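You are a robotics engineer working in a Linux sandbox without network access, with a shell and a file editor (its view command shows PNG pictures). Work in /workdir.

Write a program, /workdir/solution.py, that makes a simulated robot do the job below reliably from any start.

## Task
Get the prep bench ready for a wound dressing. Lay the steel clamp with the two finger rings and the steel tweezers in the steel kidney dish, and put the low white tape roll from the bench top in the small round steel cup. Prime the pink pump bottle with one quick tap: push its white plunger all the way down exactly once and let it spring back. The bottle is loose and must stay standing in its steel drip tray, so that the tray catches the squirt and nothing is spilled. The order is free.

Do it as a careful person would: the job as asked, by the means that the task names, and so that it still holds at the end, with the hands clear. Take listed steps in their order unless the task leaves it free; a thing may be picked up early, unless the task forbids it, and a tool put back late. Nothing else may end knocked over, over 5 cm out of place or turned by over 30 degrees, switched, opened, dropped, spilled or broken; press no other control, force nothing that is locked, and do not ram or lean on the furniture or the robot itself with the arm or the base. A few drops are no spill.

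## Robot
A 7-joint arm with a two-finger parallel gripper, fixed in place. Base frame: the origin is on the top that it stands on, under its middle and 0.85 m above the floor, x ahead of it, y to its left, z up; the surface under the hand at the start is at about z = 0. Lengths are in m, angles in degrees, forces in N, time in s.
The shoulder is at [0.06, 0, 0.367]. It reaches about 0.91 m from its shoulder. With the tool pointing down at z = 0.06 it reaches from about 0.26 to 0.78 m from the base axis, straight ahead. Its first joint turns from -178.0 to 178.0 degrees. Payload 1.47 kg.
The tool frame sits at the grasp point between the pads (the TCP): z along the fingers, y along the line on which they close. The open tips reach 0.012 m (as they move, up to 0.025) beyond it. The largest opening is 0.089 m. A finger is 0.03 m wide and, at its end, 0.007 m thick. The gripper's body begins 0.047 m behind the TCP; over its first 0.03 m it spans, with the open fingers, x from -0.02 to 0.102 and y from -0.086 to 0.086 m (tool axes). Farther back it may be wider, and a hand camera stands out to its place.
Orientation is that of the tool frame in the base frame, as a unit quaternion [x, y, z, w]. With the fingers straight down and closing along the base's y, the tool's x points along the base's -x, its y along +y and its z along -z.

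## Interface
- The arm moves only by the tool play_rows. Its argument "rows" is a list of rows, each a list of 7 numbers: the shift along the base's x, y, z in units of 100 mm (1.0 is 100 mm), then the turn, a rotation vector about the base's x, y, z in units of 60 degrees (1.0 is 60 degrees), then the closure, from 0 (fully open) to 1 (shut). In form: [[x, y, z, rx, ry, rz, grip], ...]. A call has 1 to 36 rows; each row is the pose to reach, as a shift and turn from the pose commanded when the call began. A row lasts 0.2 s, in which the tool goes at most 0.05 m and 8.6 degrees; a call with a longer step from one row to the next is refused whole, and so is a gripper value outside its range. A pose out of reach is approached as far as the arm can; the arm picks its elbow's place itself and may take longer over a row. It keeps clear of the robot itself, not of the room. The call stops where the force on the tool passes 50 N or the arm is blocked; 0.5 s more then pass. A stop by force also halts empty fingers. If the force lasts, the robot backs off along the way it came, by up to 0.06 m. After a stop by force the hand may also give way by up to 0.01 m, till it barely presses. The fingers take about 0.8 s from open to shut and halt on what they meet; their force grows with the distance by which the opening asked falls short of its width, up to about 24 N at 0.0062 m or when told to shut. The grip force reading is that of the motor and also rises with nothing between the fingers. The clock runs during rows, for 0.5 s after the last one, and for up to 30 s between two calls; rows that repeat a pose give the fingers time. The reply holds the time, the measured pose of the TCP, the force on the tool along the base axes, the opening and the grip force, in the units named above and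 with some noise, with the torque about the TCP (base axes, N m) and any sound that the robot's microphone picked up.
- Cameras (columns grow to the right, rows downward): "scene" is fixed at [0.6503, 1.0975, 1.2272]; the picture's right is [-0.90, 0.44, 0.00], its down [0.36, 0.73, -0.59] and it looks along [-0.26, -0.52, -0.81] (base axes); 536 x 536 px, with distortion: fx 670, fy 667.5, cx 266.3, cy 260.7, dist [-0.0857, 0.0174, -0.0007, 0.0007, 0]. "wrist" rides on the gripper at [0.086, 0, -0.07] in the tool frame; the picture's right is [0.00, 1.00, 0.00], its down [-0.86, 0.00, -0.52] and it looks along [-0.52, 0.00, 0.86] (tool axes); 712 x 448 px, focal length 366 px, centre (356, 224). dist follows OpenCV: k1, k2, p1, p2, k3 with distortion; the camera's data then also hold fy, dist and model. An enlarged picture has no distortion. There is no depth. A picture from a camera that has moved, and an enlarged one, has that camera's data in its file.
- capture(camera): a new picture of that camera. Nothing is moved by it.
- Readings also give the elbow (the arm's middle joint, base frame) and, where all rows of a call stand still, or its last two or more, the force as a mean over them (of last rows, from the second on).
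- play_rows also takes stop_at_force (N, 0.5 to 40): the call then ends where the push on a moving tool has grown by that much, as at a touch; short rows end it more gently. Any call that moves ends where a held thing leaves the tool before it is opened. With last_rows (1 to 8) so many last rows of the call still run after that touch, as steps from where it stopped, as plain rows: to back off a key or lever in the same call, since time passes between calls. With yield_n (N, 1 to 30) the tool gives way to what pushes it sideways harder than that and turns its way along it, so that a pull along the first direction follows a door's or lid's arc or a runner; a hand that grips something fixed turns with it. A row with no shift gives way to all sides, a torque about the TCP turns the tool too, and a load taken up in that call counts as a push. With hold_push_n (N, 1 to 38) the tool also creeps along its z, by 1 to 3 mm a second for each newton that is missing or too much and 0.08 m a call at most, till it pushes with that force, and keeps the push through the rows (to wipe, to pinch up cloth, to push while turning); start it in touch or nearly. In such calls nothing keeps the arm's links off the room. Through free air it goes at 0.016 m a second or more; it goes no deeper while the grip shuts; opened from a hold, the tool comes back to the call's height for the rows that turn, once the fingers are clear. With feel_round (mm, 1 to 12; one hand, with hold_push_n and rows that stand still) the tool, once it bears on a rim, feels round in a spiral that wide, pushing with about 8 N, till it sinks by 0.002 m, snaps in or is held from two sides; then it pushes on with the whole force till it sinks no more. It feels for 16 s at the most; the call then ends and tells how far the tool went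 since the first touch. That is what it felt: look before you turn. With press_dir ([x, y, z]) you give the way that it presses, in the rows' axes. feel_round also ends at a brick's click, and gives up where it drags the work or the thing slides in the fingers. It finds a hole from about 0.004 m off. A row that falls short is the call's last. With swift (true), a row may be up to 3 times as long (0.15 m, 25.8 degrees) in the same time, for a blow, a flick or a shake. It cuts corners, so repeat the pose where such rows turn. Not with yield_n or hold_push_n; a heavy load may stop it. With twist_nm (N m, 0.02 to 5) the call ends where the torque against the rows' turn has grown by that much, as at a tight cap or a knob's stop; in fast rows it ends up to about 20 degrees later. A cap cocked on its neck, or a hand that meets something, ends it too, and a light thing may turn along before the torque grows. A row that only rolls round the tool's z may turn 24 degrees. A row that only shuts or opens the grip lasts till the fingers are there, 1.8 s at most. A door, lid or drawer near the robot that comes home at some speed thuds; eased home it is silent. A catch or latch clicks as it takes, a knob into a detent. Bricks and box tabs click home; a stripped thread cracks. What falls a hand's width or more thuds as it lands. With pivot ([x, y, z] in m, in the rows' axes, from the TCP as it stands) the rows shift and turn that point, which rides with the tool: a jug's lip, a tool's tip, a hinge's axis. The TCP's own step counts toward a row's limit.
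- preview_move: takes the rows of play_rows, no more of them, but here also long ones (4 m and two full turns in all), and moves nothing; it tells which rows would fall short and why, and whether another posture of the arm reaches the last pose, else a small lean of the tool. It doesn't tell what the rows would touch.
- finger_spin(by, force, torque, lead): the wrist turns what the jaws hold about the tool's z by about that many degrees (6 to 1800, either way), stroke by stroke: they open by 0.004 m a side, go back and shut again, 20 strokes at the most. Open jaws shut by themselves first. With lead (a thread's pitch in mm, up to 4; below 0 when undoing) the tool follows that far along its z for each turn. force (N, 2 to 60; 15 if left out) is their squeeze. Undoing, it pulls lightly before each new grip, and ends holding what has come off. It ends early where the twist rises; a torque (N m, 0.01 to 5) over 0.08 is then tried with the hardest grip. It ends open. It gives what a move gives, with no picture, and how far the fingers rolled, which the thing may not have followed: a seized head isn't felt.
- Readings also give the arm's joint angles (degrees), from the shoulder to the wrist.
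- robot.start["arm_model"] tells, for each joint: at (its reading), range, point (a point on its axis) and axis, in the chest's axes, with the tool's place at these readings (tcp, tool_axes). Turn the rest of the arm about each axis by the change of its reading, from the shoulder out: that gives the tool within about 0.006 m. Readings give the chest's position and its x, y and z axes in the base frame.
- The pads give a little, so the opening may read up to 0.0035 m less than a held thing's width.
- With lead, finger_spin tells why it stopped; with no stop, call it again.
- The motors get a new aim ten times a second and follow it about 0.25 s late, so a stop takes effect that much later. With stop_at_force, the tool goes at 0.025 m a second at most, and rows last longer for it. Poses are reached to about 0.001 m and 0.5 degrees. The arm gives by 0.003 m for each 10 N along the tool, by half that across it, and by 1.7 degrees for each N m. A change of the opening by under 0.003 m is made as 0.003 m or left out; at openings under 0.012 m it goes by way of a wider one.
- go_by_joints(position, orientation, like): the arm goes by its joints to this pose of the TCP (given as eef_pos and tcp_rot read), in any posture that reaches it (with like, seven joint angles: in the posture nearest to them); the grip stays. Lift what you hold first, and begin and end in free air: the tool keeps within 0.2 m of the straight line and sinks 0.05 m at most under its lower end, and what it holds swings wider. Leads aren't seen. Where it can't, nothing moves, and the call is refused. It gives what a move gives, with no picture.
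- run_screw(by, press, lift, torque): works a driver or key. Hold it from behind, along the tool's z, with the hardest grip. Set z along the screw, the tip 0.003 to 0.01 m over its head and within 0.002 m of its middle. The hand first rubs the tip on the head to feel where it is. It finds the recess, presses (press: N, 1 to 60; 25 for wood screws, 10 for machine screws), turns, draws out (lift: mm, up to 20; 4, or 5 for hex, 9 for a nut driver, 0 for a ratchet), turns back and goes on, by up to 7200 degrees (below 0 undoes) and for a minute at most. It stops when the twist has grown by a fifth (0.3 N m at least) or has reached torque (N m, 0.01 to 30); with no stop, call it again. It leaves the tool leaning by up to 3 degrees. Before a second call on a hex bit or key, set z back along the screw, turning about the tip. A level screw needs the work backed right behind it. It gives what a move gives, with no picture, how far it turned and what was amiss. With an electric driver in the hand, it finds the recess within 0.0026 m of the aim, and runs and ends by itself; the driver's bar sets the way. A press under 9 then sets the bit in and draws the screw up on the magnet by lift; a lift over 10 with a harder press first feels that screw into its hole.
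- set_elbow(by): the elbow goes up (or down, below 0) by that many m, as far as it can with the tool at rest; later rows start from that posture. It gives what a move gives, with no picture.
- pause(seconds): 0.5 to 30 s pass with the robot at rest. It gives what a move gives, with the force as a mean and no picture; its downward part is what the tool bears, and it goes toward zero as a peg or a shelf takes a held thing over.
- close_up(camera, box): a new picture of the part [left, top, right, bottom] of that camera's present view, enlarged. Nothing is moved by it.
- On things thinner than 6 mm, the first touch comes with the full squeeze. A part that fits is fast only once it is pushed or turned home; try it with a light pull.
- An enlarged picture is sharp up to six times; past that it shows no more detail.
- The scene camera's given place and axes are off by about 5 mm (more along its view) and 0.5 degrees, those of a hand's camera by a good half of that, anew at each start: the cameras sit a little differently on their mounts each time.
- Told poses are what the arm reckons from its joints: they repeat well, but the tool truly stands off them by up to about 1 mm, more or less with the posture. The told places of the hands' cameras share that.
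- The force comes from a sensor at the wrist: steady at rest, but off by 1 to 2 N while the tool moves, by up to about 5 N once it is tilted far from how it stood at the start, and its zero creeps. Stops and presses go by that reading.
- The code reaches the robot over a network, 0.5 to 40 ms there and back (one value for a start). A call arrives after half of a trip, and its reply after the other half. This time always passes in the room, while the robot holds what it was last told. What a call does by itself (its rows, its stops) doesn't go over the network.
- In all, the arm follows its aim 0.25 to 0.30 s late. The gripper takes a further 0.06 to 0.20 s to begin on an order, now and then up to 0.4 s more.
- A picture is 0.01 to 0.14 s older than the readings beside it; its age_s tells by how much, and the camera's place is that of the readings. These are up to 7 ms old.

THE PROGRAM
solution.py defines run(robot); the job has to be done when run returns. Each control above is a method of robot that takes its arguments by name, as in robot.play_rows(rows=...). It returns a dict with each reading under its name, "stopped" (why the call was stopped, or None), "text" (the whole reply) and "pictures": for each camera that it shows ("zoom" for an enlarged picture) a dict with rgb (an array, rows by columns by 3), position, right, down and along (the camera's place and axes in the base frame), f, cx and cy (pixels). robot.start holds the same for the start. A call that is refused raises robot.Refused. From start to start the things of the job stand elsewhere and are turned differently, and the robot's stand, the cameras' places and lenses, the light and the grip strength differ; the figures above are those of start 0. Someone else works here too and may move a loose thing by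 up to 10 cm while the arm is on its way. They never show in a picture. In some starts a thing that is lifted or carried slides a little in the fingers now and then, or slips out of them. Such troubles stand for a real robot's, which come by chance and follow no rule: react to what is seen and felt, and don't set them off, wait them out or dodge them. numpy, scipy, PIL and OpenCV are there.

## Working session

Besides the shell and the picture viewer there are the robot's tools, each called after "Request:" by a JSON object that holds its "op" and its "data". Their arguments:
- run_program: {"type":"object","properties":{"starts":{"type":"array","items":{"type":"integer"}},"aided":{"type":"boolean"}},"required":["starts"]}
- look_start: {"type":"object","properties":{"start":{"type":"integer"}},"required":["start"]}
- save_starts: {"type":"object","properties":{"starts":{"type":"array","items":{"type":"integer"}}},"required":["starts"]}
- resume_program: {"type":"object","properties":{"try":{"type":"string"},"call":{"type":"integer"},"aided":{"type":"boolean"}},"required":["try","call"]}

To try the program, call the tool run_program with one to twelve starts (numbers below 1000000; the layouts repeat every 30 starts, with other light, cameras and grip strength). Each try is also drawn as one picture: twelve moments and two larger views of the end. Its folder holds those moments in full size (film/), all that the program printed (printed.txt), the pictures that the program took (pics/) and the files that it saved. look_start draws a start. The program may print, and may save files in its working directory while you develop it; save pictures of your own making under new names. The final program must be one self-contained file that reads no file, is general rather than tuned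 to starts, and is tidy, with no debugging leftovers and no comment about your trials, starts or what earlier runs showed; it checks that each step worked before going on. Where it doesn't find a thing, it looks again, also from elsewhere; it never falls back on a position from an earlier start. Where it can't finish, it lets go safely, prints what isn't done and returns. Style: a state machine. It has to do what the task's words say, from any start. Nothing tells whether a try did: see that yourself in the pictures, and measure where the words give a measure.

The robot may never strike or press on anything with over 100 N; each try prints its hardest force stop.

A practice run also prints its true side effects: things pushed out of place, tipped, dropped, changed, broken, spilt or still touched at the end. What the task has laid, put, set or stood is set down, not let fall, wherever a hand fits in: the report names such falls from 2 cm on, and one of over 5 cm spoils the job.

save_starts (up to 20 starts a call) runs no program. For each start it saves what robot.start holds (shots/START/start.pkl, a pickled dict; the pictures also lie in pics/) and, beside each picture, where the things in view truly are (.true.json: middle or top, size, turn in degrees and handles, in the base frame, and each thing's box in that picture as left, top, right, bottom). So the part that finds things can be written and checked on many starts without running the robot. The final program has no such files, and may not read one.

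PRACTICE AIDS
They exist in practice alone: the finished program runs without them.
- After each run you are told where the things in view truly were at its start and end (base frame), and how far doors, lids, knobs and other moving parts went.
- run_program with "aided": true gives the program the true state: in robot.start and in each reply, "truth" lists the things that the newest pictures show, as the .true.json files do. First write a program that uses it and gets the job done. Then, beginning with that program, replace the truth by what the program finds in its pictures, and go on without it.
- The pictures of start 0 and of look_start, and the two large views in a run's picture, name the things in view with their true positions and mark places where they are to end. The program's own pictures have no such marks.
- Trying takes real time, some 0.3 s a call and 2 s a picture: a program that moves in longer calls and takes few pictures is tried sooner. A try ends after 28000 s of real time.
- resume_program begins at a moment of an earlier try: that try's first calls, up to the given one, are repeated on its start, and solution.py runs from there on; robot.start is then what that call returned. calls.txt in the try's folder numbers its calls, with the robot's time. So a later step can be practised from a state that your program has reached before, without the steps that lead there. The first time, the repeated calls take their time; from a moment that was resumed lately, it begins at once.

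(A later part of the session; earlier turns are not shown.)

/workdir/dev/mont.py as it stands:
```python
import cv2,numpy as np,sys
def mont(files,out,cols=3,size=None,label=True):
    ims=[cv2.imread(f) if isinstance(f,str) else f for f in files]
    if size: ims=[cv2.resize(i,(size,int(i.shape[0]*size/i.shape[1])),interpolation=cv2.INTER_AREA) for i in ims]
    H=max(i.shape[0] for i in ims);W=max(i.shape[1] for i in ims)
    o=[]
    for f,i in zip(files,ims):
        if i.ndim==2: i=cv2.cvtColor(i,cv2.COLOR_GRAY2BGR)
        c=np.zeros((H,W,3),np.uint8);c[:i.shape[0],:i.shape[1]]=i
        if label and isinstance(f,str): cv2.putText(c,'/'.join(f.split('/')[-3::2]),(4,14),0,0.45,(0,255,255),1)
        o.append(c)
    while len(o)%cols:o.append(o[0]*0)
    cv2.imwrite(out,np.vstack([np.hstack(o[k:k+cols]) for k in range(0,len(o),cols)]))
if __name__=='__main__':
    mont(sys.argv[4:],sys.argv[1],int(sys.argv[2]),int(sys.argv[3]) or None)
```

```bash
cd /workdir; cat src/50_arm.py src/55_grips.py; cat dev/build.sh dev/hook.py
```

```text
class Setback(Exception):
    """A step did not work out."""


@dataclass
class Load:
    """A thing in the fingers: its pose in the tool frame, and the opening at which it was gripped."""
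    shape: Shape
    seat: np.ndarray
    width: float
    setbacks: int = 0


def hand_balls(opening, load=None):
    balls = [finger_balls(opening), BODY_BALLS]
    if load:
        balls.append(np.insert(moved(load.seat, load.shape.body[::2]), 3, 4 * MM, axis=1))
    return np.vstack(balls)


def straight(start, end, step):
    """Poses along the straight way, at most a step and a few degrees apart."""
    shift, turn = origin(end) - origin(start), turn_between(start, end)
    count = int(max(length(shift) / step, length(turn) / 6)) + 1
    shares = np.arange(1, count + 1)[:, None] / count
    return frame(origin(start) + shares * shift, shares * turn) @ frame(-origin(start)) @ start


class Arm:
    """The robot's controls in terms of poses."""

    ROWS_PER_CALL = 36

    def __init__(self, robot):
        self.robot, self.reading = robot, robot.start
        self.opening = FULL_OPENING
        self.load = None

    @property
    def pose(self):
        return frame(self.reading["eef_pos"], Rotation.from_quat(self.reading["tcp_rot"]).as_rotvec(degrees=True))

    @property
    def joints(self):
        return self.reading["joint angles"]

    @property
    def width(self):
        return self.reading["gripper_width"]

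    @property
    def force(self):
        return self.reading["ft_force"][2]

    @property
    def balls(self):
        return hand_balls(self.width, self.load)

    def rows(self, poses, start):
        closure = np.full(len(poses), 1 - self.opening / FULL_OPENING)
        return np.column_stack([(origin(poses) - origin(start)) / 0.1, turn_between(start, poses) / 60, closure]).tolist()

    def can_follow(self, poses):
        some = poses[np.unique(np.linspace(0, len(poses) - 1, self.ROWS_PER_CALL).round().astype(int))]
        return "would fall short" not in self.robot.preview_move(rows=self.rows(some, self.pose))["text"]

    def play(self, poses, **options):
        """Run through the poses; gives the reason if the arm was stopped on the way."""
        for first in range(0, len(poses), self.ROWS_PER_CALL):
            rows = self.rows(poses[first:first + self.ROWS_PER_CALL], self.pose)
            self.reading = self.robot.play_rows(rows=rows, **options)
            if self.reading["stopped"]:
                break
        return self.reading["stopped"]

    def follow(self, poses):
        if self.play(poses):
            raise Setback(self.reading["stopped"])
        if length(origin(self.pose) - origin(poses[-1])) > 0.01:
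            raise Setback("the arm fell short of its aim")

    def glide(self, goal, step=0.02):
        self.follow(straight(self.pose, goal, step))

    def back_off(self):
        """Draw the hand back along its fingers, or straight up if it holds something."""
        self.play(straight(self.pose, raised(self.pose, 0.06) if self.load else self.pose @ frame(-0.06 * UP), 0.02))

    def feel_for(self, goal, overrun):
        """Go to a pose where a touch is due, and on downward; gives the height of the touch over that pose."""
        slow_from = raised(goal, 8 * MM)
        way = [straight(self.pose, slow_from, 5 * MM), straight(slow_from, raised(goal, -overrun), 1.3 * MM)]
        touched = self.play(np.concatenate(way), stop_at_force=TOUCH_FORCE)
        return origin(self.pose)[2] - origin(goal)[2] if touched else -np.inf

    def tap(self, top, travel):
        """Push a plunger down by its travel in one stroke and come straight off it; gives the force felt."""
        outward = (origin(top) - SHOULDER) * (1, 1, 0)
        give = (0.264 + 1.37 * outward @ outward) * MM  # per newton; the arm bends as if hinged at the shoulder
        bend = give * (UP + outward * (SHOULDER[2] - 0.18) / (outward @ outward))

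        def pushing(force):
            return frame(-travel * UP - force * bend) @ top

        aim = pushing(min(30, 0.031 / give))
        if self.play(aim[None], swift=True):
            aim, rest_of_stroke = self.pose, []
        elif (depth := origin(top)[2] - origin(self.pose)[2]) < travel - 0.5 * MM:
            rest_of_stroke = [pushing(min(42, self.force * travel / max(depth, MM) + 6))] * 2
        else:
            rest_of_stroke = []
        force = self.force
        SAY("   TAP", ((origin(self.pose) - origin(top)) * 1000).round(1), force, len(rest_of_stroke))
        self.reading = self.robot.play_rows(rows=self.rows(np.array(rest_of_stroke + [raised(top, 0.03)]), aim), swift=True)
        return force

    def set_opening(self, opening):
        self.opening = opening
        self.play(self.pose[None])

    def raise_elbow(self):
        if abs(self.joints[2]) > 12:
            self.reading = self.robot.set_elbow(by=0.3)

    def masked(self, view):
        """The view, with the hand and its load marked as in the way."""
        for centre, radius in zip(moved(self.pose, self.balls[:, :3]), self.balls[:, 3]):
            if (centre - view.position) @ view.axes[2] > 2 * radius:
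                pixel = view.project(centre).round().astype(int)
                cv2.circle(view.usable, pixel, int((radius + 4 * MM) / view.grain(centre)), 0, -1)
        return view

    def picture(self, camera="wrist"):
        return self.masked(View(self.robot.capture(camera=camera)["pictures"][camera]))

    def panorama(self, camera, tiles):
        """The camera's whole view in finer detail, put together from close-ups."""
        whole = self.robot.start["pictures"][camera]
        size = np.array(whole["rgb"].shape[1::-1])
        focal, centre = whole["f"] * tiles, np.array([whole["cx"], whole["cy"]]) * tiles
        canvas = np.zeros((size[1] * tiles, size[0] * tiles, 4), np.uint8)
        for tile in itertools.product(range(tiles), repeat=2):
            box = np.clip([size * tile / tiles - 8, size * np.add(tile, 1) / tiles + 8], 0, size)
            part = self.robot.close_up(camera=camera, box=box.astype(int).ravel().tolist())["pictures"]["zoom"]
            scale = focal / part["f"]
            warp = np.column_stack([scale * np.eye(2), centre - 0.5 - scale * View(part).centre])
            cv2.warpAffine(cv2.cvtColor(View(part).rgb, cv2.COLOR_RGB2RGBA), warp, canvas.shape[1::-1], canvas,
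                           borderMode=cv2.BORDER_TRANSPARENT)
        view = View({**part, "rgb": canvas[..., :3], "f": focal, "cx": centre[0], "cy": centre[1]})
        view.usable = cv2.erode(canvas[..., 3] // 255, np.ones((9, 9)))
        return self.masked(view)


# ---------------------------------------------------------------- handling

@dataclass
class Grip:
    """A place on a thing where the fingertips can pinch it, and the (yaw, pitch) that the hand may have there."""
    spot: tuple
    width: float
    stances: list
    skews: tuple = (0,)  # turns by which the shutting fingers may bring the thing into line
    cost: float = 0.0

    @property
    def opening(self):
        return self.width + 0.026

    def hold(self, yaw, pitch):
        """The hand's pose in the thing's frame.  A leaning hand pinches with the lower corners of its tips."""
        contact = np.array([-np.clip(pitch, -10, 10) * MM, 0, tip_reach(self.width)])
        pose = frame(self.spot) @ hand_turn(yaw, pitch) @ frame(-contact)
        return raised(pose, max(0, -tip_height(pose, self.opening)))


def stances(yaws, pitches=(0, -10, 10, -20, 20, -30, 30, -38, 40, 50)):
    return list(itertools.product(yaws, pitches))


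def shank_grip(x, width, cost):
    return Grip((x, 0, 0), width, stances((0, 180)), (0, -10, 10, -20, 20), cost)


GRIPS = {
    CLAMP: [shank_grip(-0.014, 0.019, 0), shank_grip(0.035, 0.008, 2)],
    TWEEZERS: [shank_grip(x, 0.014 - abs(x) / 8, abs(x) * 50) for x in (0, -0.025, 0.025, -0.045, 0.05)],
    TAPE: [Grip((0, 0, 0.015), 0.044, stances(range(0, 360, 30)))],
}
LAYS = {  # poses in the frame of the dish or the cup, each with a cost
    CLAMP: [(frame((way * 0.011, 0.007, 0.004), (0, 0, 90 - way * 86)) @ frame(turn=(0, tilt, 0)), abs(tilt) / 4)
            for way in (1, -1) for tilt in (0, -10, 10)],
    TWEEZERS: [(frame((0, -0.005, 0.004), (0, 0, yaw)) @ frame(turn=(0, tilt, 0)), abs(tilt) / 4)
               for yaw in (0, 180) for tilt in (0, -10, 10)],
    TAPE: [(frame((0, 0, 0.004), (0, 0, yaw)), 0) for yaw in range(0, 360, 30)],
}
HOOKS = {  # where the edge of the shut fingertips can catch a thing to draw it towards its +y side
    CLAMP: [(-0.028, 0, 0), (-0.0555, 0, 0)],
    TWEEZERS: [(x, -0.017, 0) for x in (0, -0.035, 0.035)],
    TAPE: [],
}
RELEASE = 0.008                  # the fingers open by this much to let go
RAKE_STROKE = 0.07
RAKE_COST, DETOUR_COST = 15, 20
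PLUNGER_HEIGHT, PLUNGER_TRAVEL = 0.198, 0.018


cd /workdir; cat src/*.py > dev/sol.py
"""dev wrapper: logs, saves views with truth, optional truth-based finding"""
import os,sys,pickle,time,importlib
sys.path.insert(0,'/workdir/dev')
import sol; importlib.reload(sol)
from sol import *
NAMES={CLAMP:'artery clamp',TWEEZERS:'dressing forceps',TAPE:'white surgical tape',CUP:'steel gallipot',DISH:'steel kidney dish',PUMP:'skin antiseptic pump head'}
def tpose(t,shape):
    if shape.name==PUMP.name:
        h=np.array(t['handles'][0]); return frame((*h[:2],0),heading(np.array(t['centre'])-h)*UP)
    return frame((*t['centre'][:2],t['foot_top_z'][0]),(0 if shape.is_round else t['yaw'])*UP)
class Spy:
    def __init__(s,robot):
        s._r=robot; s.truth={}; s.fresh=set(); s.log=open('log.txt','w'); s.n=0; s.upd(robot.start); s.last=robot.start
    def say(s,*a): print(*a,file=s.log,flush=True)
    def upd(s,r):
        if r.get('truth') and r.get('pictures'):
            T=r['truth']; T=T['things'] if isinstance(T,dict) and 'things' in T else T
            s.fresh=set()
            for t in T:
                o=s.truth.get(t['name'])
                if o and np.linalg.norm(np.subtract(o['centre'],t['centre']))>0.003: s.say('   TRUTH',t['name'],o['centre'],'->',t['centre'],t.get('yaw'),t.get('tilt'))
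                s.truth[t['name']]=t; s.fresh.add(t['name'])
    def __getattr__(s,k):
        a=getattr(s._r,k)
        if k in('start','Refused'): return a
        def f(**kw):
            r=a(**kw); s.upd(r)
            if 'eef_pos' in r and k!='preview_move':
                s.last=r; s.say(f"  {k} n={len(kw.get('rows',[]))} t={r['time']} p={r['eef_pos']} F={r['ft_force']} w={r['gripper_width']} q={np.round(r['joint angles']).astype(int).tolist()}",(r['stopped'] or '')[:90],'SHORT' if 'out of reach' in r['text'] else '',*[f'{x}={r[x]}' for x in r if 'sound' in x or 'heard' in x])
            elif k=='preview_move' and 'short' in r['text']: s.say('  preview',r['text'][:200])
            return r
        return f
def run(robot,cheat=False,save=True):
    spy=Spy(robot); os.makedirs('views',exist_ok=True); cur={'state':''}
    job=sol.Job(spy); sol.SAY=lambda *a:spy.say(*[str(x).replace('np.float64','') for x in a])
    for st in sol.State:
        def wrap(name):
            g=getattr(job,name)
            def f():
                cur['state']=name; t=time.process_time(); spy.say('STATE',name,job.step.thing.name if job.step else '')
                try: return g()
                except (sol.Setback,robot.Refused) as e: spy.say('SETBACK',name,job.step.thing.name if job.step else '',e); raise
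                finally:
                    dt=time.process_time()-t
                    if dt>1: spy.say(f'   cpu {dt:.1f}')
                    if name in('approach','carry','aim') and job.plan: spy.say('   plan',origin(job.plan.final).round(3),hand_angles(job.plan.final,0).round(),round(job.plan.cost,1))
            setattr(job,name,f)
        if st.name!='END': wrap(st.name.lower())
    m0=job.arm.masked
    def masked(v):
        v=m0(v); spy.n+=1; v.n=spy.n; arm=job.arm
        if arm.load and NAMES[arm.load.shape] in spy.fresh:
            t=spy.truth[NAMES[arm.load.shape]]; e=arm.pose@arm.load.seat; d=np.linalg.inv(e)@tpose(t,arm.load.shape)
            spy.say('   held',(origin(d)*1000).round(1),round(float(heading(d[:3,0]))) if not arm.load.shape.is_round else '','tilt',t.get('tilt'),'cz',round((t['centre'][2]-e[2,3])*1000,1))
        if save:
            d={k:x for k,x in v.__dict__.items() if k in('position','axes','focal','centre','distortion','size')}
            pickle.dump(dict(view=d,rgb=cv2.imencode('.png',v.rgb)[1],usable=cv2.imencode('.png',v.usable)[1],truth=dict(spy.truth),fresh=set(spy.fresh),state=cur['state'],thing=job.step.thing.name if job.step else '',pose=arm.pose,width=arm.width,load=(arm.load.shape.name,arm.load.seat) if arm.load else None),open(f'views/{spy.n:03d}_{cur["state"]}.pkl','wb'))
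        return v
    job.arm.masked=masked
    if cheat:
        def tf(view,shape,*a,**k):
            t=spy.truth.get(NAMES[shape]); return [Sighting(tpose(t,shape),1.0)] if t else []
        sol.find=tf; sol.confirm=lambda v,s,p:p; sol.lies_in=lambda *a:True
    n0=job.planner.note
    def note(shape,pose):
        t=spy.truth.get(NAMES[shape]); e=''
        if t:
            T=tpose(t,shape); e=f"err {((origin(pose)-origin(T))*1000).round(1)} {round(float(wrapped(heading(pose[:3,0])-heading(T[:3,0]))))}"
        spy.say('   note',shape.name,origin(pose).round(3),round(float(heading(pose[:3,0]))),e,'view',spy.n); n0(shape,pose)
    job.planner.note=note
    try: job.run()
    finally: np.save('clutter.npy',job.planner.clutter); spy.say('END',spy.last['time'],'cpu',round(time.process_time()))
```

```bash
cd /workdir; cat src/60_planner.py
```

```text
# ---------------------------------------------------------------- planning

TOUCH_FORCE = 3.5   # N
HOVER = 0.075       # the hand lines up this far from where it is to work
EYE_HEIGHT = 0.38


@dataclass
class Option:
    """A pose to work at, the pose from which it is approached, and what speaks against it."""
    final: np.ndarray
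    hover: np.ndarray
    cost: float
    opening: float = FULL_OPENING
    load: Load = None


class Planner:
    """Knows where things stand, and chooses poses and routes that keep clear of them."""

    def __init__(self, start):
        self.kinematics = Kinematics(start)
        self.places = {}
        self.clutter = np.empty((0, 3))
        self.open_sky = np.vstack([circle(0.2, 0), circle(0.05, 0, *start["eef_pos"][:2])])[:, :2]

    def note(self, shape, pose):
        self.places[shape] = pose
        self.open_sky = np.vstack([self.open_sky, circle(0.05, 0, *origin(pose)[:2])[:, :2]])
        self.open_sky = self.open_sky[ConvexHull(self.open_sky).vertices]

    def note_clutter(self, points, target):
        """Replace what was known round the target by newly measured points, less those on known things."""
        for shape, pose in self.places.items():
            body = moved(pose, shape.body)
            points = points[(beyond(body[:, :2], points) > 0.008) | (points[:, 2] > body[:, 2].max() + 0.03)]
        self.clutter = np.vstack([self.clutter[length((self.clutter - target)[:, :2]) > 0.12], points])

    def strain(self, poses, balls, ignore=()):
        """How awkward or tight each pose is; infinite where the arm can't be there."""
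        angles, joints, reached = self.kinematics.solve(poses)
        forearm = joints[:, 5:6] + np.linspace(0, 0.6, 4)[:, None] * (joints[:, 3:4] - joints[:, 5:6])
        centres = np.concatenate([moved(poses, balls[:, :3]), forearm], 1)
        radii = np.append(balls[:, 3], [0.05] * 4)
        solids = [moved(pose, shape.body) for shape, pose in self.places.items() if shape not in ignore]
        tree = cKDTree(np.vstack([self.clutter, *solids]))
        to_things = (tree.query(centres, distance_upper_bound=0.1)[0] - radii).min(1)
        to_stand = (stand_distance(centres) - radii).min(1)
        to_bench = (centres[..., 2] - radii)[:, radii > 0.01].min(1)
        overhang = (beyond(self.open_sky, centres) * (centres[..., 2] + radii > 0.42)).max(1)
        bend = np.abs(angles)
        awkward = [(bend[:, 6] - 145) / 15, (bend[:, 4] - 50) / 30, (bend[:, 3] - 160) / 8, (50 - bend[:, 3]) / 10,
                   (15 - angles[:, 5]) / 15, overhang / 0.015]
        strain = sum(np.maximum(0, term) ** 2 for term in awkward)
        strain += sum(12 * np.exp(-gap / 0.008) for gap in (to_things, to_stand - 0.005, to_bench))
        return np.where(reached & (to_stand > 0.003) & (to_things > -0.002) & (to_bench > 0.002), strain, np.inf)

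    def weighed(self, options, balls, ignore=()):
        """The options that the arm can take, with their strain added, best first."""
        if not options:
            return []
        poses = np.array([(option.final, option.hover) for option in options])
        strains = self.strain(poses.reshape(-1, 4, 4), balls, ignore).reshape(-1, 2).max(1)
        options = [replace(option, cost=option.cost + strain) for option, strain in zip(options, strains)]
        return sorted((option for option in options if option.cost < np.inf), key=lambda option: option.cost)

    def routes(self, arm, goal):
        """Clear ways from where the arm is to a pose, best first.  A way may begin in a tight place."""
        ends = np.array([polar(arm.pose, arm.joints[6]), polar(goal, self.kinematics.solve(goal[None])[0][0, 6])])
        ways = [arc(ends, lift, radius) for lift in (0, 0.06, 0.14, 0.25) for radius in (None, 0.3, 0.42, 0.55)]
        strains = np.split(self.strain(np.concatenate(ways), arm.balls), np.cumsum([len(way) for way in ways]))
        costs = []
        for way, strain in zip(ways, strains):
            strain[:np.isfinite(strain).argmax()] = 200
            costs.append((strain + 1) @ (length(np.diff(origin(way), axis=0, prepend=[origin(arm.pose)])) + MM))
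        return [ways[i] for i in np.argsort(costs) if costs[i] < np.inf]

    def vantage(self, number):
        """One of a series of patches of the bench to search: amid the known things, by the stand, and round about."""
        middle = np.append(self.open_sky[length(self.open_sky) > 0.21].mean(0), 0)
        around = middle + circle(0.15, 0)[[0, 24, 12, 36]]
        spots = [middle, 0.17 * middle / length(middle), *around[beyond(self.open_sky, around) == 0]]
        return spots[number % len(spots)] + circle(0.05, 0)

    def looks(self, points, load):
        """Poses from which the hand camera looks down at the points, past the stand and the hand's load."""
        target = points.mean(0)
        yaws, pitches = np.meshgrid(heading(target - SHOULDER) + np.arange(-150, 151, 30), np.arange(-30, 71, 10))
        options = []
        for turn in hand_turn(yaws.ravel(), pitches.ravel()):
            for gaze in moved(turn, SIDE_GAZES if load else GAZE):
                camera = target + gaze * (EYE_HEIGHT - target[2] / 2) / gaze[2]
                pose = frame(camera) @ turn @ frame(-CAMERA[0])
                options.append(Option(pose, pose, 15 * (1 + gaze[2]) + 20 * behind_stand(points[::8], camera).mean()))
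        return self.weighed(options, hand_balls(FULL_OPENING, load))

    def grasps(self, shape, goal):
        """Ways to grip a thing, weighed together with the way to set it down afterwards."""
        options = []
        for grip in GRIPS[shape]:
            holds = []
            for yaw, pitch in grip.stances:
                load = Load(shape, np.linalg.inv(grip.hold(yaw, pitch)), grip.width)
                for skew in grip.skews:
                    final = self.places[shape] @ grip.hold(yaw + skew, pitch)
                    cost = grip.cost + (pitch / 25) ** 2 + abs(skew) / 8
                    holds.append(Option(final, final @ frame(-HOVER * UP), cost, grip.opening, load))
            for option in self.weighed(holds, hand_balls(grip.opening), [shape])[:12]:
                onward = min([landing.cost for landing in self.landings(option.load, goal)] + [DETOUR_COST])
                options.append(replace(option, cost=option.cost + onward))
        return options

    def rakes(self, shape):
        """Ways to hook a thing that lies under the robot's plate, so as to draw it out."""
        pose, options = self.places[shape], []
        level_with_plate = origin(pose) + PLATE_LOW[2] * UP
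        for hook, side, skew, pitch in itertools.product(HOOKS[shape], (1, -1), range(-40, 41, 10), (-30, -38, -43)):
            spot = pose @ frame(np.multiply(hook, (1, side, 1)))
            final = spot @ hand_turn(90 * side + skew, pitch) @ frame((-FINGER_WIDTH / 2, 0, -tip_reach(0)))
            before, after = stand_distance(level_with_plate + [0 * UP, rake_stroke(final)])
            if before < 0.04 and after > before + 0.02:
                options.append(Option(final, final @ frame(-HOVER * UP), RAKE_COST + abs(skew) / 40, 0.0))
        return self.weighed(options, hand_balls(0), [shape])

    def landings(self, load, goal):
        """Ways to set a held thing down in its goal.  The fingers don't fit into the cup, so they stop at its rim."""
        options = []
        for lay, cost in LAYS[load.shape]:
            final = self.places[goal] @ lay @ np.linalg.inv(load.seat)
            if goal is CUP:
                final = raised(final, CUP.level - tip_height(final, load.width))
            options.append(Option(final, raised(final, HOVER), cost))
        return self.weighed(options, hand_balls(load.width + RELEASE), [load.shape, CUP if goal is CUP else None])

    def detours(self, load, near):
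        """Ways to set a held thing down on a free part of the bench, where an upright hand can take it again."""
        spots = np.array([(near[0] + x, near[1] + y, 0) for x, y in itertools.product(np.arange(-4, 5) * 0.05, repeat=2)])
        bench = np.vstack([circle(0.05, 0), *(origin(pose) for pose in self.places.values())])
        options = []
        for spot, yaw in itertools.product(spots[beyond(bench[:, :2], spots) == 0], range(0, 360, 30)):
            final = frame(spot, yaw * UP) @ np.linalg.inv(load.seat)
            unhandy = ((length((spot - SHOULDER)[:2]) - 0.42) / 0.07) ** 2 + 5 * length(spot - near)
            options.append(Option(final, raised(final, 0.04), unhandy))
        balls = hand_balls(0.05, load)
        balls[:, 3] = np.maximum(balls[:, 3], 0.01)
        return self.weighed(options, balls, [load.shape])

    def taps(self):
        """Poses with the shut fingertips resting on the middle of the plunger."""
        top = origin(self.places[PUMP]) + PLUNGER_HEIGHT * UP
        options = []
        for yaw, pitch in itertools.product(range(-60, 61, 20), range(15, 66, 5)):
            edge = np.array([-FINGER_WIDTH / 2, 0, tip_reach(0)])
            final = frame(top) @ hand_turn(heading(top - SHOULDER) + yaw, pitch) @ frame(-edge)
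            options.append(Option(final, raised(final, 0.05), (yaw / 20) ** 2 + ((pitch - 35) / 15) ** 2, 0.0))
        return self.weighed(options, hand_balls(0), [PUMP])


def rake_stroke(pose):
    """The shift along the bench, towards the camera's side, by which a leaning hand draws a thing out."""
    towards = pose[:3, 0] * (1, 1, 0)
    return RAKE_STROKE * towards / length(towards)


def distance(pose, other):
    """How far apart two poses of the hand are, with the turn between them counted as a length."""
    return length(origin(pose - other)) + length(turn_between(pose, other)) * 1.5 * MM


def beyond(region, points):
    """How far each point lies outside the convex hull of a region, seen from above."""
    sides = ConvexHull(region).equations
    return np.maximum(0, (points[..., :2] @ sides[:, :2].T + sides[:, 2]).max(-1))


def polar(pose, last_joint):
    """A pose as its distance, bearing and height from the shoulder, and the hand's yaw, pitch and roll."""
    offset = origin(pose) - SHOULDER
    return [length(offset[:2]), heading(offset), offset[2], *hand_angles(pose, last_joint)]


def arc(ends, lift, radius):
    """Poses along a smooth swing between two polar poses that rises first, and bends towards a radius if given."""
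    guides = ends[[0, 0, 1, 1]]
    guides[1:3, 2] = ends[:, 2].max() + lift
    if radius:
        guides[1:3, 0] = radius
    for count in itertools.count(3, 2):
        t = (1 - np.cos(np.linspace(0.3, np.pi - 0.3, count)) / np.cos(0.3))[:, None] / 2
        reach, bearing, height, *angles = (((1, 3, 3, 1) * t ** (0, 1, 2, 3) * (1 - t) ** (3, 2, 1, 0)) @ guides).T
        places = np.column_stack([reach * np.cos(np.radians(bearing)), reach * np.sin(np.radians(bearing)), height])
        poses = frame(SHOULDER + places) @ hand_turn(*angles)
        if length(np.diff(places, axis=0)).max() < 0.04 and length(turn_between(poses[:-1], poses[1:])).max() < 8:
            return poses[1:]
```

```bash
cd /workdir; cat src/10_head.py src/20_shapes.py src/35_stereo.py src/40_robot.py
```

```text
"""Get a prep bench ready for a wound dressing.

The clamp and the tweezers are laid in the kidney dish, the white tape roll is
put in the steel cup, and the pump bottle is primed with one tap.  Things are
found by their outlines, first in the scene camera and then in the hand
camera.  Whatever else stands about is measured by stereo from the hand camera
and avoided.  The class Job at the end of the file is the state machine.

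Lengths are in metres and angles in degrees unless a name says otherwise.
"""
import itertools
from dataclasses import dataclass, field, replace
from enum import Enum, auto
from functools import cached_property

import cv2
import numpy as np
from scipy import fft, ndimage
from scipy.spatial import ConvexHull, cKDTree
from scipy.spatial.transform import Rotation

MM = 0.001
UP = np.array([0.0, 0.0, 1.0])


# ---------------------------------------------------------------- geometry

def frame(position=(0, 0, 0), turn=(0, 0, 0)):
    """The 4x4 pose (or stack of poses) with this origin and rotation vector."""
    position, turn = np.broadcast_arrays(np.asarray(position, float), np.asarray(turn, float))
    pose = np.zeros(position.shape[:-1] + (4, 4))
    rotation = Rotation.from_rotvec(turn.reshape(-1, 3).copy(), degrees=True)
    pose[..., :3, :3] = rotation.as_matrix().reshape(position.shape + (3,))
    pose[..., :3, 3] = position
    pose[..., 3, 3] = 1
    return pose


def moved(pose, points):
    """Points (n, 3) carried by a pose, or by each of a stack of poses."""
    return points @ np.swapaxes(pose[..., :3, :3], -1, -2) + pose[..., None, :3, 3]


def raised(pose, height):
    return frame(np.multiply.outer(height, UP)) @ pose


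def origin(pose):
    return pose[..., :3, 3]


def length(vector):
    return np.linalg.norm(vector, axis=-1)


def heading(vector):
    return np.degrees(np.arctan2(vector[..., 1], vector[..., 0]))


def wrapped(angle):
    return (angle + 180) % 360 - 180


def turn_between(start, end):
    """The rotation vector, in the base's axes, that takes one pose to another."""
    return Rotation.from_matrix(end[..., :3, :3] @ np.swapaxes(start[..., :3, :3], -1, -2)).as_rotvec(degrees=True)


def circle(radius, z, x=0.0, y=0.0):
    angle = np.linspace(0, 2 * np.pi, 49)
    return np.column_stack([x + radius * np.cos(angle), y + radius * np.sin(angle), np.full(49, z)])


def line(corners, z):
    return np.array([(x, y, z) for x, y in corners], float)


def sampled(curves_mm, step_mm):
    """Evenly spaced points along curves given in mm, and the direction at each."""
    points, tangents = [], []
    for curve in curves_mm:
        along = np.concatenate([[0], np.cumsum(length(np.diff(curve, axis=0)))])
        stops = np.linspace(0, along[-1], int(np.ceil(along[-1] / step_mm)) + 1)
        knots = np.column_stack([np.interp(stops, along, axis) for axis in curve.T]) * MM
        points.append((knots[1:] + knots[:-1]) / 2)
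        tangents.append(np.diff(knots, axis=0))
    return np.vstack(points), np.vstack(tangents)


# ---------------------------------------------------------------- the things

class Cue(Enum):
    EDGE = auto()   # an outline, lighter or darker than its background
    RIM = auto()    # an anticlockwise outline that is darker inside than outside
    PLAIN = auto()  # an even, pale, colourless surface
    DARK = auto()
    PINK = auto()


@dataclass
class Mark:
    """Points on or round a thing at which a picture of it shows a cue."""
    cue: Cue
    weight: float
    points: np.ndarray
    tangents: np.ndarray

    @classmethod
    def along(cls, cue, weight, *curves_mm):
        return cls(cue, weight, *sampled(curves_mm, 2))


@dataclass(eq=False)
class Shape:
    """A kind of thing in its own frame: its marks, points on its body, and the height of its main outline."""
    name: str
    level: float
    good: float  # the least score that counts as a sighting
    body: np.ndarray
    marks: list
    is_round: bool = False

    @property
    def points(self):
        return np.vstack([mark.points for mark in self.marks])

    def outline(self, keep=slice(None)):
        """The shape as known by its bare edges alone, or by some of their points."""
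        edges = np.hstack([(mark.points, mark.tangents) for mark in self.marks if mark.cue in (Cue.EDGE, Cue.RIM)])
        return replace(self, marks=[Mark(Cue.EDGE, 1, *edges[:, keep])])


@dataclass
class Sighting:
    """A thing as found in a picture: the pose of its foot, and how well it matched."""
    pose: np.ndarray
    score: float


def both_sides(*curves):
    return [curve * (1, side, 1) for curve in curves for side in (1, -1)]


def kidney(half, z):
    """A closed outline from its right half."""
    return line(half + [(-x, y) for x, y in half[-2::-1]], z)


def body(*curves_mm):
    return sampled(curves_mm, 4)[0]


# Curves are in mm.
CLAMP_OUTLINE = both_sides(
    circle(12.6, 3, -55.5, 17.3), circle(7.5, 3, -55.5, 17.3),
    line([(-44, 13.5), (27, 1.5), (51, 3.3)], 4), line([(-38, 9.3), (16, 0.3)], 4), line([(51, 1.8), (67, 1.8)], 4),
    line([(-42, 0), (-42, 8)], 4), line([(-38.5, 0), (-38.5, 8)], 4))
CLAMP_SURROUND = both_sides(line([(-77, 0), (-77, 24), (-62, 39), (-44, 36), (-28, 21), (27, 12), (72, 12), (77, 0)], 2))
TWEEZERS_OUTLINE = both_sides(*(line([(-70, 1), (3, 7.2), (70, 3.7)], z) for z in (1, 8)))
DISH_RIM = kidney([(0, -41.5), (20, -40), (40, -36.5), (60, -29.5), (76, -19.5), (88, -7), (94, 5), (95.5, 15),
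                   (92.5, 25), (86, 32.5), (75, 38.5), (58, 41), (0, 40.5)], 38)
DISH_LIP = kidney([(0, -45.5), (22, -44), (44, -40), (64, -33), (82, -22), (95, -8), (101.5, 5), (103, 16),
                   (100, 27), (93, 35.5), (80, 42), (62, 44.5), (0, 44)], 37)
DISH_WALL = DISH_RIM * (0.935, 0.925, 0.55)
PUMP_SPOUT = both_sides(line([(22, 5.5), (100, 5.5)], 190))
DRIP_TRAY = both_sides(*(line([(-86, 0), (-86, 79), (151, 79), (151, 0)], z) for z in (0, 22)))

CLAMP = Shape(
    "clamp", level=4 * MM, good=0.42, body=body(*CLAMP_OUTLINE),
    marks=[Mark.along(Cue.EDGE, 1, *CLAMP_OUTLINE),
           Mark.along(Cue.PLAIN, 0.5, *CLAMP_SURROUND)])
TWEEZERS = Shape(
    "tweezers", level=5 * MM, good=0.4, body=body(*TWEEZERS_OUTLINE),
    marks=[Mark.along(Cue.EDGE, 0.8, *TWEEZERS_OUTLINE),
           Mark.along(Cue.EDGE, 0.2, *both_sides(line([(-70, 1), (-60, 1.9)], 5), line([(60, 4.2), (70, 3.7)], 5))),
           Mark.along(Cue.PLAIN, 0.7, *both_sides(line([(-79, 0), (-77, 10), (3, 18), (77, 13), (79, 0)], 3)))])
TAPE = Shape(
    "white tape roll", level=25 * MM, good=0.55, body=body(circle(24, 0), circle(24, 25), circle(12, 25)), is_round=True,
    marks=[Mark.along(Cue.EDGE, 0.5, circle(23.6, 24.5)),
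           Mark.along(Cue.RIM, 0.5, circle(12, 25)),
           Mark.along(Cue.PLAIN, 1, circle(18, 25))])
CUP = Shape(
    "steel cup", level=43 * MM, good=0.55, body=body(circle(35.3, 43), circle(31, 20)), is_round=True,
    marks=[Mark.along(Cue.EDGE, 0.7, circle(35, 43)),
           Mark.along(Cue.RIM, 0.2, circle(34.3, 43)),
           Mark.along(Cue.DARK, 0.3, circle(30, 43)),
           Mark.along(Cue.PLAIN, 0.3, circle(50, 30))])
DISH = Shape(
    "kidney dish", level=38 * MM, good=0.35, body=body(DISH_LIP, DISH_RIM, DISH_WALL),
    marks=[Mark.along(Cue.EDGE, 0.6, DISH_LIP, DISH_RIM),
           Mark.along(Cue.RIM, 0.3, DISH_RIM),
           Mark.along(Cue.DARK, 0.3, DISH_RIM * (0.96, 0.9, 1)),
           Mark.along(Cue.PLAIN, 0.4, DISH_LIP * (1.15, 1.35, 0.7))])
PUMP = Shape(
    "pump bottle", level=196 * MM, good=0.3,
    body=body(*(circle(43, z) for z in range(10, 140, 15)), circle(18.5, 196), *PUMP_SPOUT, *DRIP_TRAY),
    marks=[Mark.along(Cue.EDGE, 0.7, circle(18.5, 196)),
           Mark.along(Cue.EDGE, 0.3, *PUMP_SPOUT),
           Mark.along(Cue.EDGE, 0.1, circle(43, 115)),
           Mark.along(Cue.PLAIN, 0.5, circle(9, 198)),
           Mark.along(Cue.PINK, 0.5, circle(33, 120))])


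def standing_points(views):
    """Points on whatever stands on the bench beside the robot, by a plane sweep over views from nearby places."""
    main, window = views[0], (7, 7)
    width, height = main.size // 2
    details, masks = [], []
    for view in views:
        grey = np.log(cv2.resize(view.rgb, (width, height), interpolation=cv2.INTER_AREA).mean(-1, np.float32) + 25)
        details.append(cv2.GaussianBlur(grey, (0, 0), 0.6) - cv2.GaussianBlur(grey, (0, 0), 2))
        masks.append(cv2.erode(view.usable, np.ones((15, 15)), borderValue=0)[::2, ::2])
    pixels = np.dstack(np.meshgrid(np.arange(width), np.arange(height))) * 2 + 0.5
    rays = np.dstack([(pixels - main.centre) / main.focal, np.ones((height, width))]) @ main.axes
    corners = np.array([(0, 0), (width - 1, 0), (width - 1, height - 1), (0, height - 1)])
    nearness = np.arange(0.3, 9.0, 0.08)
    power = cv2.blur(details[0] ** 2, window)
    likeness = np.ones((len(nearness), height, width), np.float32)
    for layer, near in zip(likeness, nearness):
        plane = main.position + rays[corners[:, 1], corners[:, 0]] / near
        for view, detail, mask in list(zip(views, details, masks))[1:]:
            warp = cv2.getPerspectiveTransform(np.float32((view.project(plane) - 0.5) / 2), np.float32(corners))
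            other = cv2.warpPerspective(detail, warp, (width, height))
            match = 2 * cv2.blur(other * details[0], window) / (power + cv2.blur(other ** 2, window) + 1e-5)
            np.minimum(layer, match * cv2.warpPerspective(mask, warp, (width, height)), out=layer)
    best = likeness.argmax(0)
    elsewhere = np.abs(np.arange(len(nearness))[:, None, None] - best) > 4
    sure = (likeness.max(0) > 0.8) & (likeness.max(0) - (likeness * elsewhere).max(0) > 0.2) & (masks[0] > 0)
    sure &= details[0] ** 2 > 0.8 * power
    points = main.position + rays[sure] / nearness[best[sure], None]
    points = points[points[:, 2] > 0.018]
    points = points[~behind_stand(points + 0.15 * (points - main.position), main.position, 8 * MM)]
    return points[cKDTree(points).query_ball_point(points, 0.012, return_length=True) >= 12]


# ---------------------------------------------------------------- the robot

SHOULDER = np.array([0.06, 0.0, 0.367])
WRIST = np.array([[0.0, 0.0, -0.247]])         # in the tool frame, as are the next three
CAMERA = np.array([[0.086, 0.0, -0.07]])
GAZE = np.array([[-0.39, 0.0, 0.92]])          # a line of sight that passes the fingers
SIDE_GAZES = np.array([[-0.36, -0.45, 0.82], [-0.36, 0.45, 0.82]])  # these also pass what the fingers hold
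FULL_OPENING = 0.089
FINGER_WIDTH = 0.03
PLATE_LOW, PLATE_HIGH = np.array([-0.14, -0.122, 0.072]), np.array([0.131, 0.215, 0.102])
COLUMNS = [((0.0, 0.0), 0.105, 0.075), ((0.06, 0.0), 0.06, 0.43), ((-0.11, 0.172), 0.035, 1.5)]  # place, radius, top


def tip_reach(opening):
    """How far the fingertips stand out beyond the TCP; they swing forward as they shut."""
    return np.interp(opening, (0, 0.022, 0.036, 0.049, 0.067, 0.089), (24.6, 25.3, 24.5, 22.9, 19.4, 12.2)) * MM


def tip_height(pose, opening):
    """The height of the fingertips' lower corners."""
    return moved(pose, np.array([(side * FINGER_WIDTH / 2, 0, tip_reach(opening)) for side in (-1, 1)]))[:, 2].min()


def finger_balls(opening):
    """Balls (x, y, z, radius) in the tool frame that fill the fingers and their links."""
    finger = [(x, 3.5, -4, 4) for x in (-11.5, 0, 11.5)] + [(x, 7, z, 8) for x in (-8, 8) for z in (-16, -28, -40)]
    finger = np.array(finger + [(0, 14, -52, 15), (0, 38, -67, 14)]) * MM + (0, opening / 2, tip_reach(opening), 0)
    return np.vstack([finger, finger * (1, -1, 1, 1)])


BODY_BALLS = np.array([(0, -30, -70, 27), (0, 0, -70, 27), (0, 30, -70, 27), (0, -20, -105, 35), (0, 20, -105, 35),
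                       (0, 0, -140, 48), (0, 0, -185, 50), (0, 0, -245, 55), (-45, 0, -102, 26),
                       (91, 0, -85, 21), (60, 0, -110, 12)]) * MM


def hand_turn(yaw, pitch=0.0, roll=0.0):
    """The tool pointing down with its camera towards `yaw`; pitch swings the fingers to the camera's side."""
    yaw, pitch, roll = np.broadcast_arrays(yaw, pitch, roll)
    lean = np.stack([roll, -pitch, np.zeros_like(roll)], -1)
    return frame(turn=np.multiply.outer(yaw, UP)) @ frame(turn=lean) @ frame(turn=(180, 0, 0))


def hand_angles(pose, last_joint):
    """The yaw, pitch and roll for hand_turn, with the yaw wound up the way that the last joint is."""
    fingers = pose[:3, 2]
    axis = np.cross(-UP, fingers)
    lean = axis / max(length(axis), 1e-9) * np.degrees(np.arctan2(length(axis), -fingers[2]))
    about = heading(moved(pose, WRIST)[0] - SHOULDER) - np.clip(last_joint, -60, 60)
    yaw = about + wrapped(heading((frame(turn=-lean) @ pose)[:3, 0]) - about)
    roll, pitch, _ = moved(frame(turn=-yaw * UP), lean[None])[0]
    return np.array([yaw, -pitch, roll])


def stand_distance(points):
    """The distance from each point to the robot's plate, foot, trunk and mast."""
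    distance = length(np.maximum(0, np.maximum(PLATE_LOW - points, points - PLATE_HIGH)))
    for place, radius, top in COLUMNS:
        beside = np.maximum(0, length(points[..., :2] - place) - radius)
        distance = np.minimum(distance, np.hypot(beside, np.maximum(0, points[..., 2] - top)))
    return distance


def behind_stand(points, camera, margin=0.0):
    """Which points the robot's stand, grown by a margin, hides from a camera."""
    rays = (camera - points) / length(camera - points)[:, None]
    return (stand_distance(points + np.multiply.outer(np.arange(0, 0.3, 0.01), rays)) <= margin).any(0)


class Kinematics:
    """Postures with the elbow up, from the arm model that the robot gives."""

    def __init__(self, start):
        model, chest = start["arm_model"], np.array(start["chest position"])
        self.zero, self.limits = np.array(model["at"]), np.array(model["range"])
        self.points, self.axes = np.array(model["point"]) + chest, np.array(model["axis"])
        self.tool = frame(model["tcp"] + chest)
        self.tool[:3, :3] = np.array(model["tool_axes"]).T

    def forward(self, angles):
        link, points, axes = frame(np.zeros((len(angles), 3))), [], []
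        for point, axis, turn in zip(self.points, self.axes, (angles - self.zero).T):
            points.append(moved(link, point[None])[:, 0])
            axes.append(link[:, :3, :3] @ axis)
            link = link @ frame(point, np.outer(turn, axis)) @ frame(-point)
        return link @ self.tool, np.stack(points, 1), np.stack(axes, 1)

    def solve(self, poses):
        """Joint angles and joint places for a stack of poses, and which of them are reached."""
        outward = heading(moved(poses, WRIST)[:, 0] - SHOULDER)
        angles = np.tile([0.0, 10, 0, 120, 0, 50, 0], (len(poses), 1))
        angles[:, 0], angles[:, 6] = outward, wrapped(outward - heading(poses[:, :3, 0]))
        willing = np.array([1, 1, 0.15, 1, 0.7, 1, 1])
        for _ in range(16):
            tool, points, axes = self.forward(angles)
            error = np.hstack([origin(poses) - origin(tool), 0.3 * np.radians(turn_between(tool, poses))])
            rates = np.concatenate([np.cross(axes, origin(tool)[:, None] - points), 0.3 * axes], 2) * willing[:, None]
            pull = np.linalg.solve(np.swapaxes(rates, 1, 2) @ rates + 1e-4 * np.eye(6), error[..., None])
            step = np.degrees(rates @ pull)[..., 0] * willing
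            angles += step / np.maximum(1, np.abs(step).max(1, keepdims=True) / 20)
        angles[:, 6] = wrapped(angles[:, 6])
        within = (angles > self.limits[:, 0] + 4) & (angles < self.limits[:, 1] - 4)
        return angles, points, within[:, :6].all(1) & (length(error) < 1 * MM) & (angles[:, 3] > 38)
```

```bash
cd /workdir; cat src/30_vision.py; ls runs | tail -20; cat dev/sm.py; cat dev/vw.py
```

```text
# ---------------------------------------------------------------- pictures

FAINT_EDGE = 0.004  # change of log brightness per cell that barely counts as an edge


class View:
    """A picture with its camera.  `usable` is zero where the hand is in the way."""

    def __init__(self, picture):
        self.rgb = np.ascontiguousarray(picture["rgb"], dtype=np.uint8)
        self.position = np.asarray(picture["position"], float)
        self.axes = np.array([picture["right"], picture["down"], picture["along"]], float)
        self.focal = np.array([picture["f"], picture.get("fy", picture["f"])])
        self.centre = np.array([picture["cx"], picture["cy"]]) - 0.5
        self.distortion = picture.get("dist")
        self.size = np.array(self.rgb.shape[1::-1])
        self.usable = np.ones(self.rgb.shape[:2], np.uint8)

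    @cached_property
    def colours(self):
        """The picture, scaled so that its large pale surfaces have the colour (1, 1, 1)."""
        pixels = self.rgb[::4, ::4].reshape(-1, 3)
        by_paleness = pixels[np.argsort(pixels.min(1))]
        return np.float32(self.rgb / (np.median(by_paleness[-len(pixels) // 3:], axis=0) + 1))

    def project(self, points):
        """Pixel places of base-frame points; those out of sight land far outside."""
        local = (np.asarray(points) - self.position) @ self.axes.T
        x, y = np.moveaxis(local[..., :2] / np.maximum(local[..., 2:], 1e-3), -1, 0)
        if self.distortion is not None:
            k1, k2, p1, p2, k3 = self.distortion
            r2 = np.minimum(x * x + y * y, 1.2)
            bend = 1 + r2 * (k1 + r2 * (k2 + r2 * k3))
            x, y = (x * bend + 2 * p1 * x * y + p2 * (r2 + 2 * x * x),
                    y * bend + 2 * p2 * x * y + p1 * (r2 + 2 * y * y))
        return np.clip(np.stack([x, y], -1) * self.focal + self.centre, -1e4, 1e4)

    def shows(self, points):
        """Which points are in the picture, and hidden by neither the hand nor the robot's stand."""
        usable = ndimage.map_coordinates(self.usable, self.project(points).T[::-1], order=0)
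        return (usable > 0) & ~behind_stand(points, self.position)

    def grain(self, point):
        """The width that one pixel covers at this point."""
        return max((point - self.position) @ self.axes[2], 0.05) / self.focal[0]

    def onto(self, points, level):
        """Where the lines of sight through the points cross a level, as x + iy."""
        rays = points - self.position
        flat = self.position + rays * ((level - self.position[2]) / rays[..., 2:])
        return flat[..., 0] + 1j * flat[..., 1]


class TopView:
    """A square of a picture redrawn from straight above, as maps of its edges and colours."""

    def __init__(self, view, centre, reach, cell):
        self.view, self.level, self.cell = view, centre[2], cell
        self.corner = complex(centre[0] - reach, centre[1] - reach)
        steps = np.arange(int(2 * reach / cell) + 1) * cell
        x, y = np.meshgrid(self.corner.real + steps, self.corner.imag + steps)
        pixels = view.project(np.stack([x, y, np.full_like(x, self.level)], -1)).astype(np.float32)
        smooth = cv2.GaussianBlur(view.colours, (0, 0), np.clip(0.4 * cell / view.grain(centre), 0.5, 3))
        rgb = cv2.remap(smooth, pixels, None, cv2.INTER_LINEAR, borderMode=cv2.BORDER_REPLICATE)
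        seen = cv2.remap(view.usable, pixels, None, cv2.INTER_NEAREST).astype(np.float32)

        shade = cv2.GaussianBlur(np.log(rgb.mean(-1) + 0.15), (0, 0), 0.7)
        slope = (cv2.Scharr(shade, -1, 1, 0) + 1j * cv2.Scharr(shade, -1, 0, 1)) / 32
        steepness = np.abs(slope) + 1e-6
        slope *= np.maximum(0, 1 - cv2.GaussianBlur(steepness, (0, 0), 2.5) / steepness)  # drops soft shadows
        energy = cv2.GaussianBlur(np.abs(slope) ** 2, (0, 0), 0.8)
        uphill = ndimage.gaussian_filter(slope, 0.6)

        brightest = rgb.max(-1) + 0.01
        grey = np.clip((rgb.min(-1) / brightest - 0.78) / 0.08, 0, 1)
        light = np.clip((brightest - 0.4) / 0.15, 0, 1)
        even = 1 / (1 + energy / (3 * FAINT_EDGE) ** 2)
        red, green, blue = np.moveaxis(rgb, -1, 0)
        layers = {
            Cue.EDGE: ndimage.gaussian_filter(slope ** 2, 0.8) / (energy + FAINT_EDGE ** 2),
            Cue.RIM: uphill / np.hypot(np.abs(uphill), FAINT_EDGE),
            Cue.PLAIN: np.minimum.reduce([grey, light, even]),
            Cue.DARK: np.clip((0.7 - brightest) / 0.2, 0, 1),
            Cue.PINK: (red > 1.3 * green) & (blue > 0.95 * green) & (red > 1.15 * blue),
        }
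        self.layers = {cue: layer * seen for cue, layer in layers.items()}

    def stamp(self, mark, poses):
        """The cells that a mark covers at these poses, and what is expected there, as complex numbers."""
        cells, onward = ((self.view.onto(moved(poses, points), self.level) - self.corner) / self.cell
                         for points in (mark.points, mark.points + mark.tangents))
        outward = -1j * (onward - cells) / np.abs(onward - cells)
        return cells, outward ** {Cue.EDGE: 2, Cue.RIM: 1}.get(mark.cue, 0) * mark.weight / len(mark.points)

    def score(self, shape, poses):
        """How well the shape fits at each pose: 1 at best, and less by the weight of each mark that fails."""
        score = 1
        for mark in shape.marks:
            cells, expected = self.stamp(mark, poses)
            found = ndimage.map_coordinates(self.layers[mark.cue], [cells.imag, cells.real], order=1)
            score = score + (found * expected.conj()).real.sum(-1) - mark.weight
        return score

    def sweep(self, shape, foot, radius):
        """Rough sightings of the shape within a radius, from trying all places and turns."""
        side = len(self.layers[Cue.EDGE])
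        size = fft.next_fast_len(side)
        middle = (complex(*foot[:2]) - self.corner) / self.cell
        spectra = {mark.cue: fft.fft2(np.complex64(self.layers[mark.cue]), (size, size)) for mark in shape.marks}
        turns, scores = np.arange(0, 360, 360 if shape.is_round else 4), []
        for turn in turns:
            stamps = {cue: np.zeros((size, size), np.complex64) for cue in spectra}
            for mark in shape.marks:
                cells, expected = self.stamp(mark, frame(foot, turn * UP))
                cells = np.round(cells - middle)
                np.add.at(stamps[mark.cue], (cells.imag.astype(int) % size, cells.real.astype(int) % size), expected)
            product = sum(spectra[cue] * fft.fft2(stamp).conj() for cue, stamp in stamps.items())
            scores.append(fft.ifft2(product).real[:side, :side].copy())
        best, best_turn = np.max(scores, 0), turns[np.argmax(scores, 0)]
        sightings = []
        for row, column in np.argwhere(best == ndimage.maximum_filter(best, 13)):
            place = self.corner + complex(column, row) * self.cell
            if abs(place - complex(*foot[:2])) < radius and best[row, column] > 0.1:
                pose = frame((place.real, place.imag, foot[2]), best_turn[row, column] * UP)
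                sightings.append(Sighting(pose, best[row, column]))
        return sightings


def top_view(view, shape, foot, radius, cell):
    """A top view wide enough for the shape to stand anywhere within a radius, no finer than the picture."""
    centre = foot + shape.level * UP
    span = np.abs(view.onto(foot + shape.points, centre[2]) - complex(*foot[:2])).max()
    return TopView(view, centre, radius + min(span, 0.2), max(cell, 0.7 * view.grain(centre)))


def refine(view, shape, pose):
    """Slide and turn a rough pose until the outline fits best."""
    nudges = np.array(list(itertools.product((0, -1, 1), (0, -1, 1), (0,) if shape.is_round else (0, -1, 1))))
    lever = length(shape.points[:, :2]).max()
    for cell in (1.5 * MM, 0.7 * MM):
        top = top_view(view, shape, origin(pose), 0.015, cell)
        step = 2 * top.cell
        for _ in range(24):
            trials = pose @ frame(nudges * (step, step, 0), nudges * UP * np.degrees(step / lever))
            scores = top.score(shape, trials)
            pose = trials[scores.argmax()]
            if scores.argmax() == 0:
                step /= 2
                if step < top.cell / 5:
                    break
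    return Sighting(pose, scores.max())


def find(view, shape, feet, radius, count=4):
    """Sightings of a shape that stands within a radius of one of the points `feet`, best first."""
    rough = []
    for foot in np.atleast_2d(feet):
        if view.shows(foot + circle(radius / 2, shape.level)[::6]).any():
            rough += top_view(view, shape, foot, radius, 1.5 * MM).sweep(shape, foot, radius)
    return distinct(refine(view, shape, sighting.pose) for sighting in distinct(rough, count))


def distinct(sightings, count=None):
    """The best sightings, best first, without repeats of the same place."""
    kept = []
    for sighting in sorted(sightings, key=lambda sighting: -sighting.score):
        if len(kept) != count and all(length(origin(sighting.pose - other.pose)) > 0.01 for other in kept):
            kept.append(sighting)
    return kept


def confirm(view, shape, pose):
    """The pose as put right by the visible part of the outline, or None if the thing isn't there."""
    points = shape.outline().points
    seen = view.shows(moved(pose, points))
    if seen.mean() < 0.1:
        return pose
    sighting = refine(view, shape.outline(seen), pose)
    strayed = length(moved(sighting.pose - pose, points[seen])).mean()
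    SAY("   confirm", shape.name, round(seen.mean(), 2), round(sighting.score, 2), round(strayed * 1000, 1))
    if sighting.score < 0.42 or strayed > 0.012:
        return None
    return sighting.pose if seen.mean() > 0.45 else pose


def overlaps(view, points, others):
    """Whether most of the points are seen within the outline of the other points, or just beside it."""
    flat, region = (view.onto(some, 0)[:, None].view(float) for some in (points, others))
    return np.mean(beyond(region, flat) < 0.008) > 0.6


def lies_in(view, shape, goal, goal_pose):
    """Whether the thing is seen lying within the walls of its goal."""
    walls = moved(goal_pose, goal.body[goal.body[:, 2] < 0.03])[:, :2]
    sightings = find(view, shape if shape.is_round else shape.outline(), origin(goal_pose) + 5 * MM * UP, 0.03, 6)
    SAY("   lies_in", shape.name, [(round(s.score, 2), round(beyond(walls, moved(s.pose, shape.body)).max() * 1000)) for s in sightings[:3]])
    return any(sighting.score > shape.good + 0.05 and beyond(walls, moved(sighting.pose, shape.body)).max() < 4 * MM
               for sighting in sightings)


def likeliest(sightings_by_view, refuted):
    """The pose with the most support over all views, less for each time that nothing was found there."""
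    def support(pose):
        def is_near(other):
            return length(origin(other - pose)) < 0.035
        scores = [max([0] + [s.score for s in sightings if is_near(s.pose)]) for sightings in sightings_by_view]
        return sum(score ** 2 for score in scores) / 3 ** sum(map(is_near, refuted))

    return max((s.pose for sightings in sightings_by_view for s in sightings), key=support, default=None)


def SAY(*a): pass


012_start16
012_start17
012_start18
012_start19
012_start7
013_start11
013_start12
013_start13
013_start16
013_start17
014_start10
014_start14
014_start18
014_start19
015_start16
015_start39
015_start42
015_start46
016_start16
016_start42
import sys,re,numpy as np
for d in sys.argv[1:]:
    L=open(d+'/log.txt').read().splitlines(); g=lambda k:[l.strip() for l in L if l.strip().startswith(k)]
    print('==',d[5:],*g('END'),*g('TAP'),*[l[0]+l.split()[1] for l in L for l in[l.strip()] if l.startswith(('TOUCH','WIDTH'))])
    st=''; o=[]; worst=0
    for l in L:
        l=l.strip()
        if l.startswith('STATE'): st=l.split()[1]
        if l.startswith('note') and 'err' in l:
            e=np.hypot(*[float(x) for x in re.search(r'err \[(.*?)\]',l)[1].split()[:2]])
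            if e>(30 if st=='survey' else 7): o.append(f'{st} {l}')
        if l.startswith('spot') and (eval(l[l.index('['):])+[0])[0]<0.5 and st not in('carry','aim'): o.append(f'{st} {l}')
        if l.startswith('confirm') and (float(l.split()[-2])<0.62 or float(l.split()[-1])>7): o.append(f'{st} {l}')
        if l.startswith('lies_in') and max([0]+[a for a,b in eval(l[l.index('['):]) if b<4])<0.55: o.append(l)
        if l.startswith('SETBACK'): o.append(l[:130])
        if l.startswith('TRUTH') and st in('inspect','approach','aim','survey') and float(l.split(']')[1].split()[-1])<.03: o.append(f'{st} {l}')
    for l in dict.fromkeys(o): print('   ',l)
import os; os.environ['OMP_NUM_THREADS']='1'; os.environ['OPENBLAS_NUM_THREADS']='1'
import sys,glob,pickle,time; sys.path.insert(0,'/workdir/dev')
from hook import *
from mont import mont
cv2.setNumThreads(1)
SH={s.name:s for s in NAMES}
def lv(f):
    d=pickle.load(open(f,'rb')); w=d['view']
    v=View(dict(rgb=cv2.imdecode(d['rgb'],1),position=w['position'],right=w['axes'][0],down=w['axes'][1],along=w['axes'][2],f=w['focal'][0],fy=w['focal'][1],cx=w['centre'][0]+.5,cy=w['centre'][1]+.5,dist=w['distortion']))
    v.usable=cv2.imdecode(d['usable'],0); v.d=d; return v
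def img(v):
    im=v.rgb[...,::-1].copy(); c,_=cv2.findContours(1-v.usable,cv2.RETR_LIST,1); cv2.drawContours(im,c,-1,(0,255,255),1); return im
def dots(im,v,P,col=None):
    for p,q in zip(v.project(P),P):
        c=col or [int(x) for x in cv2.applyColorMap(np.uint8([[min(255,q[2]*1200)]]),cv2.COLORMAP_JET)[0,0]]
        cv2.circle(im,tuple(int(round(a)) for a in p),0 if col else 1,c,-1)
    return im
```

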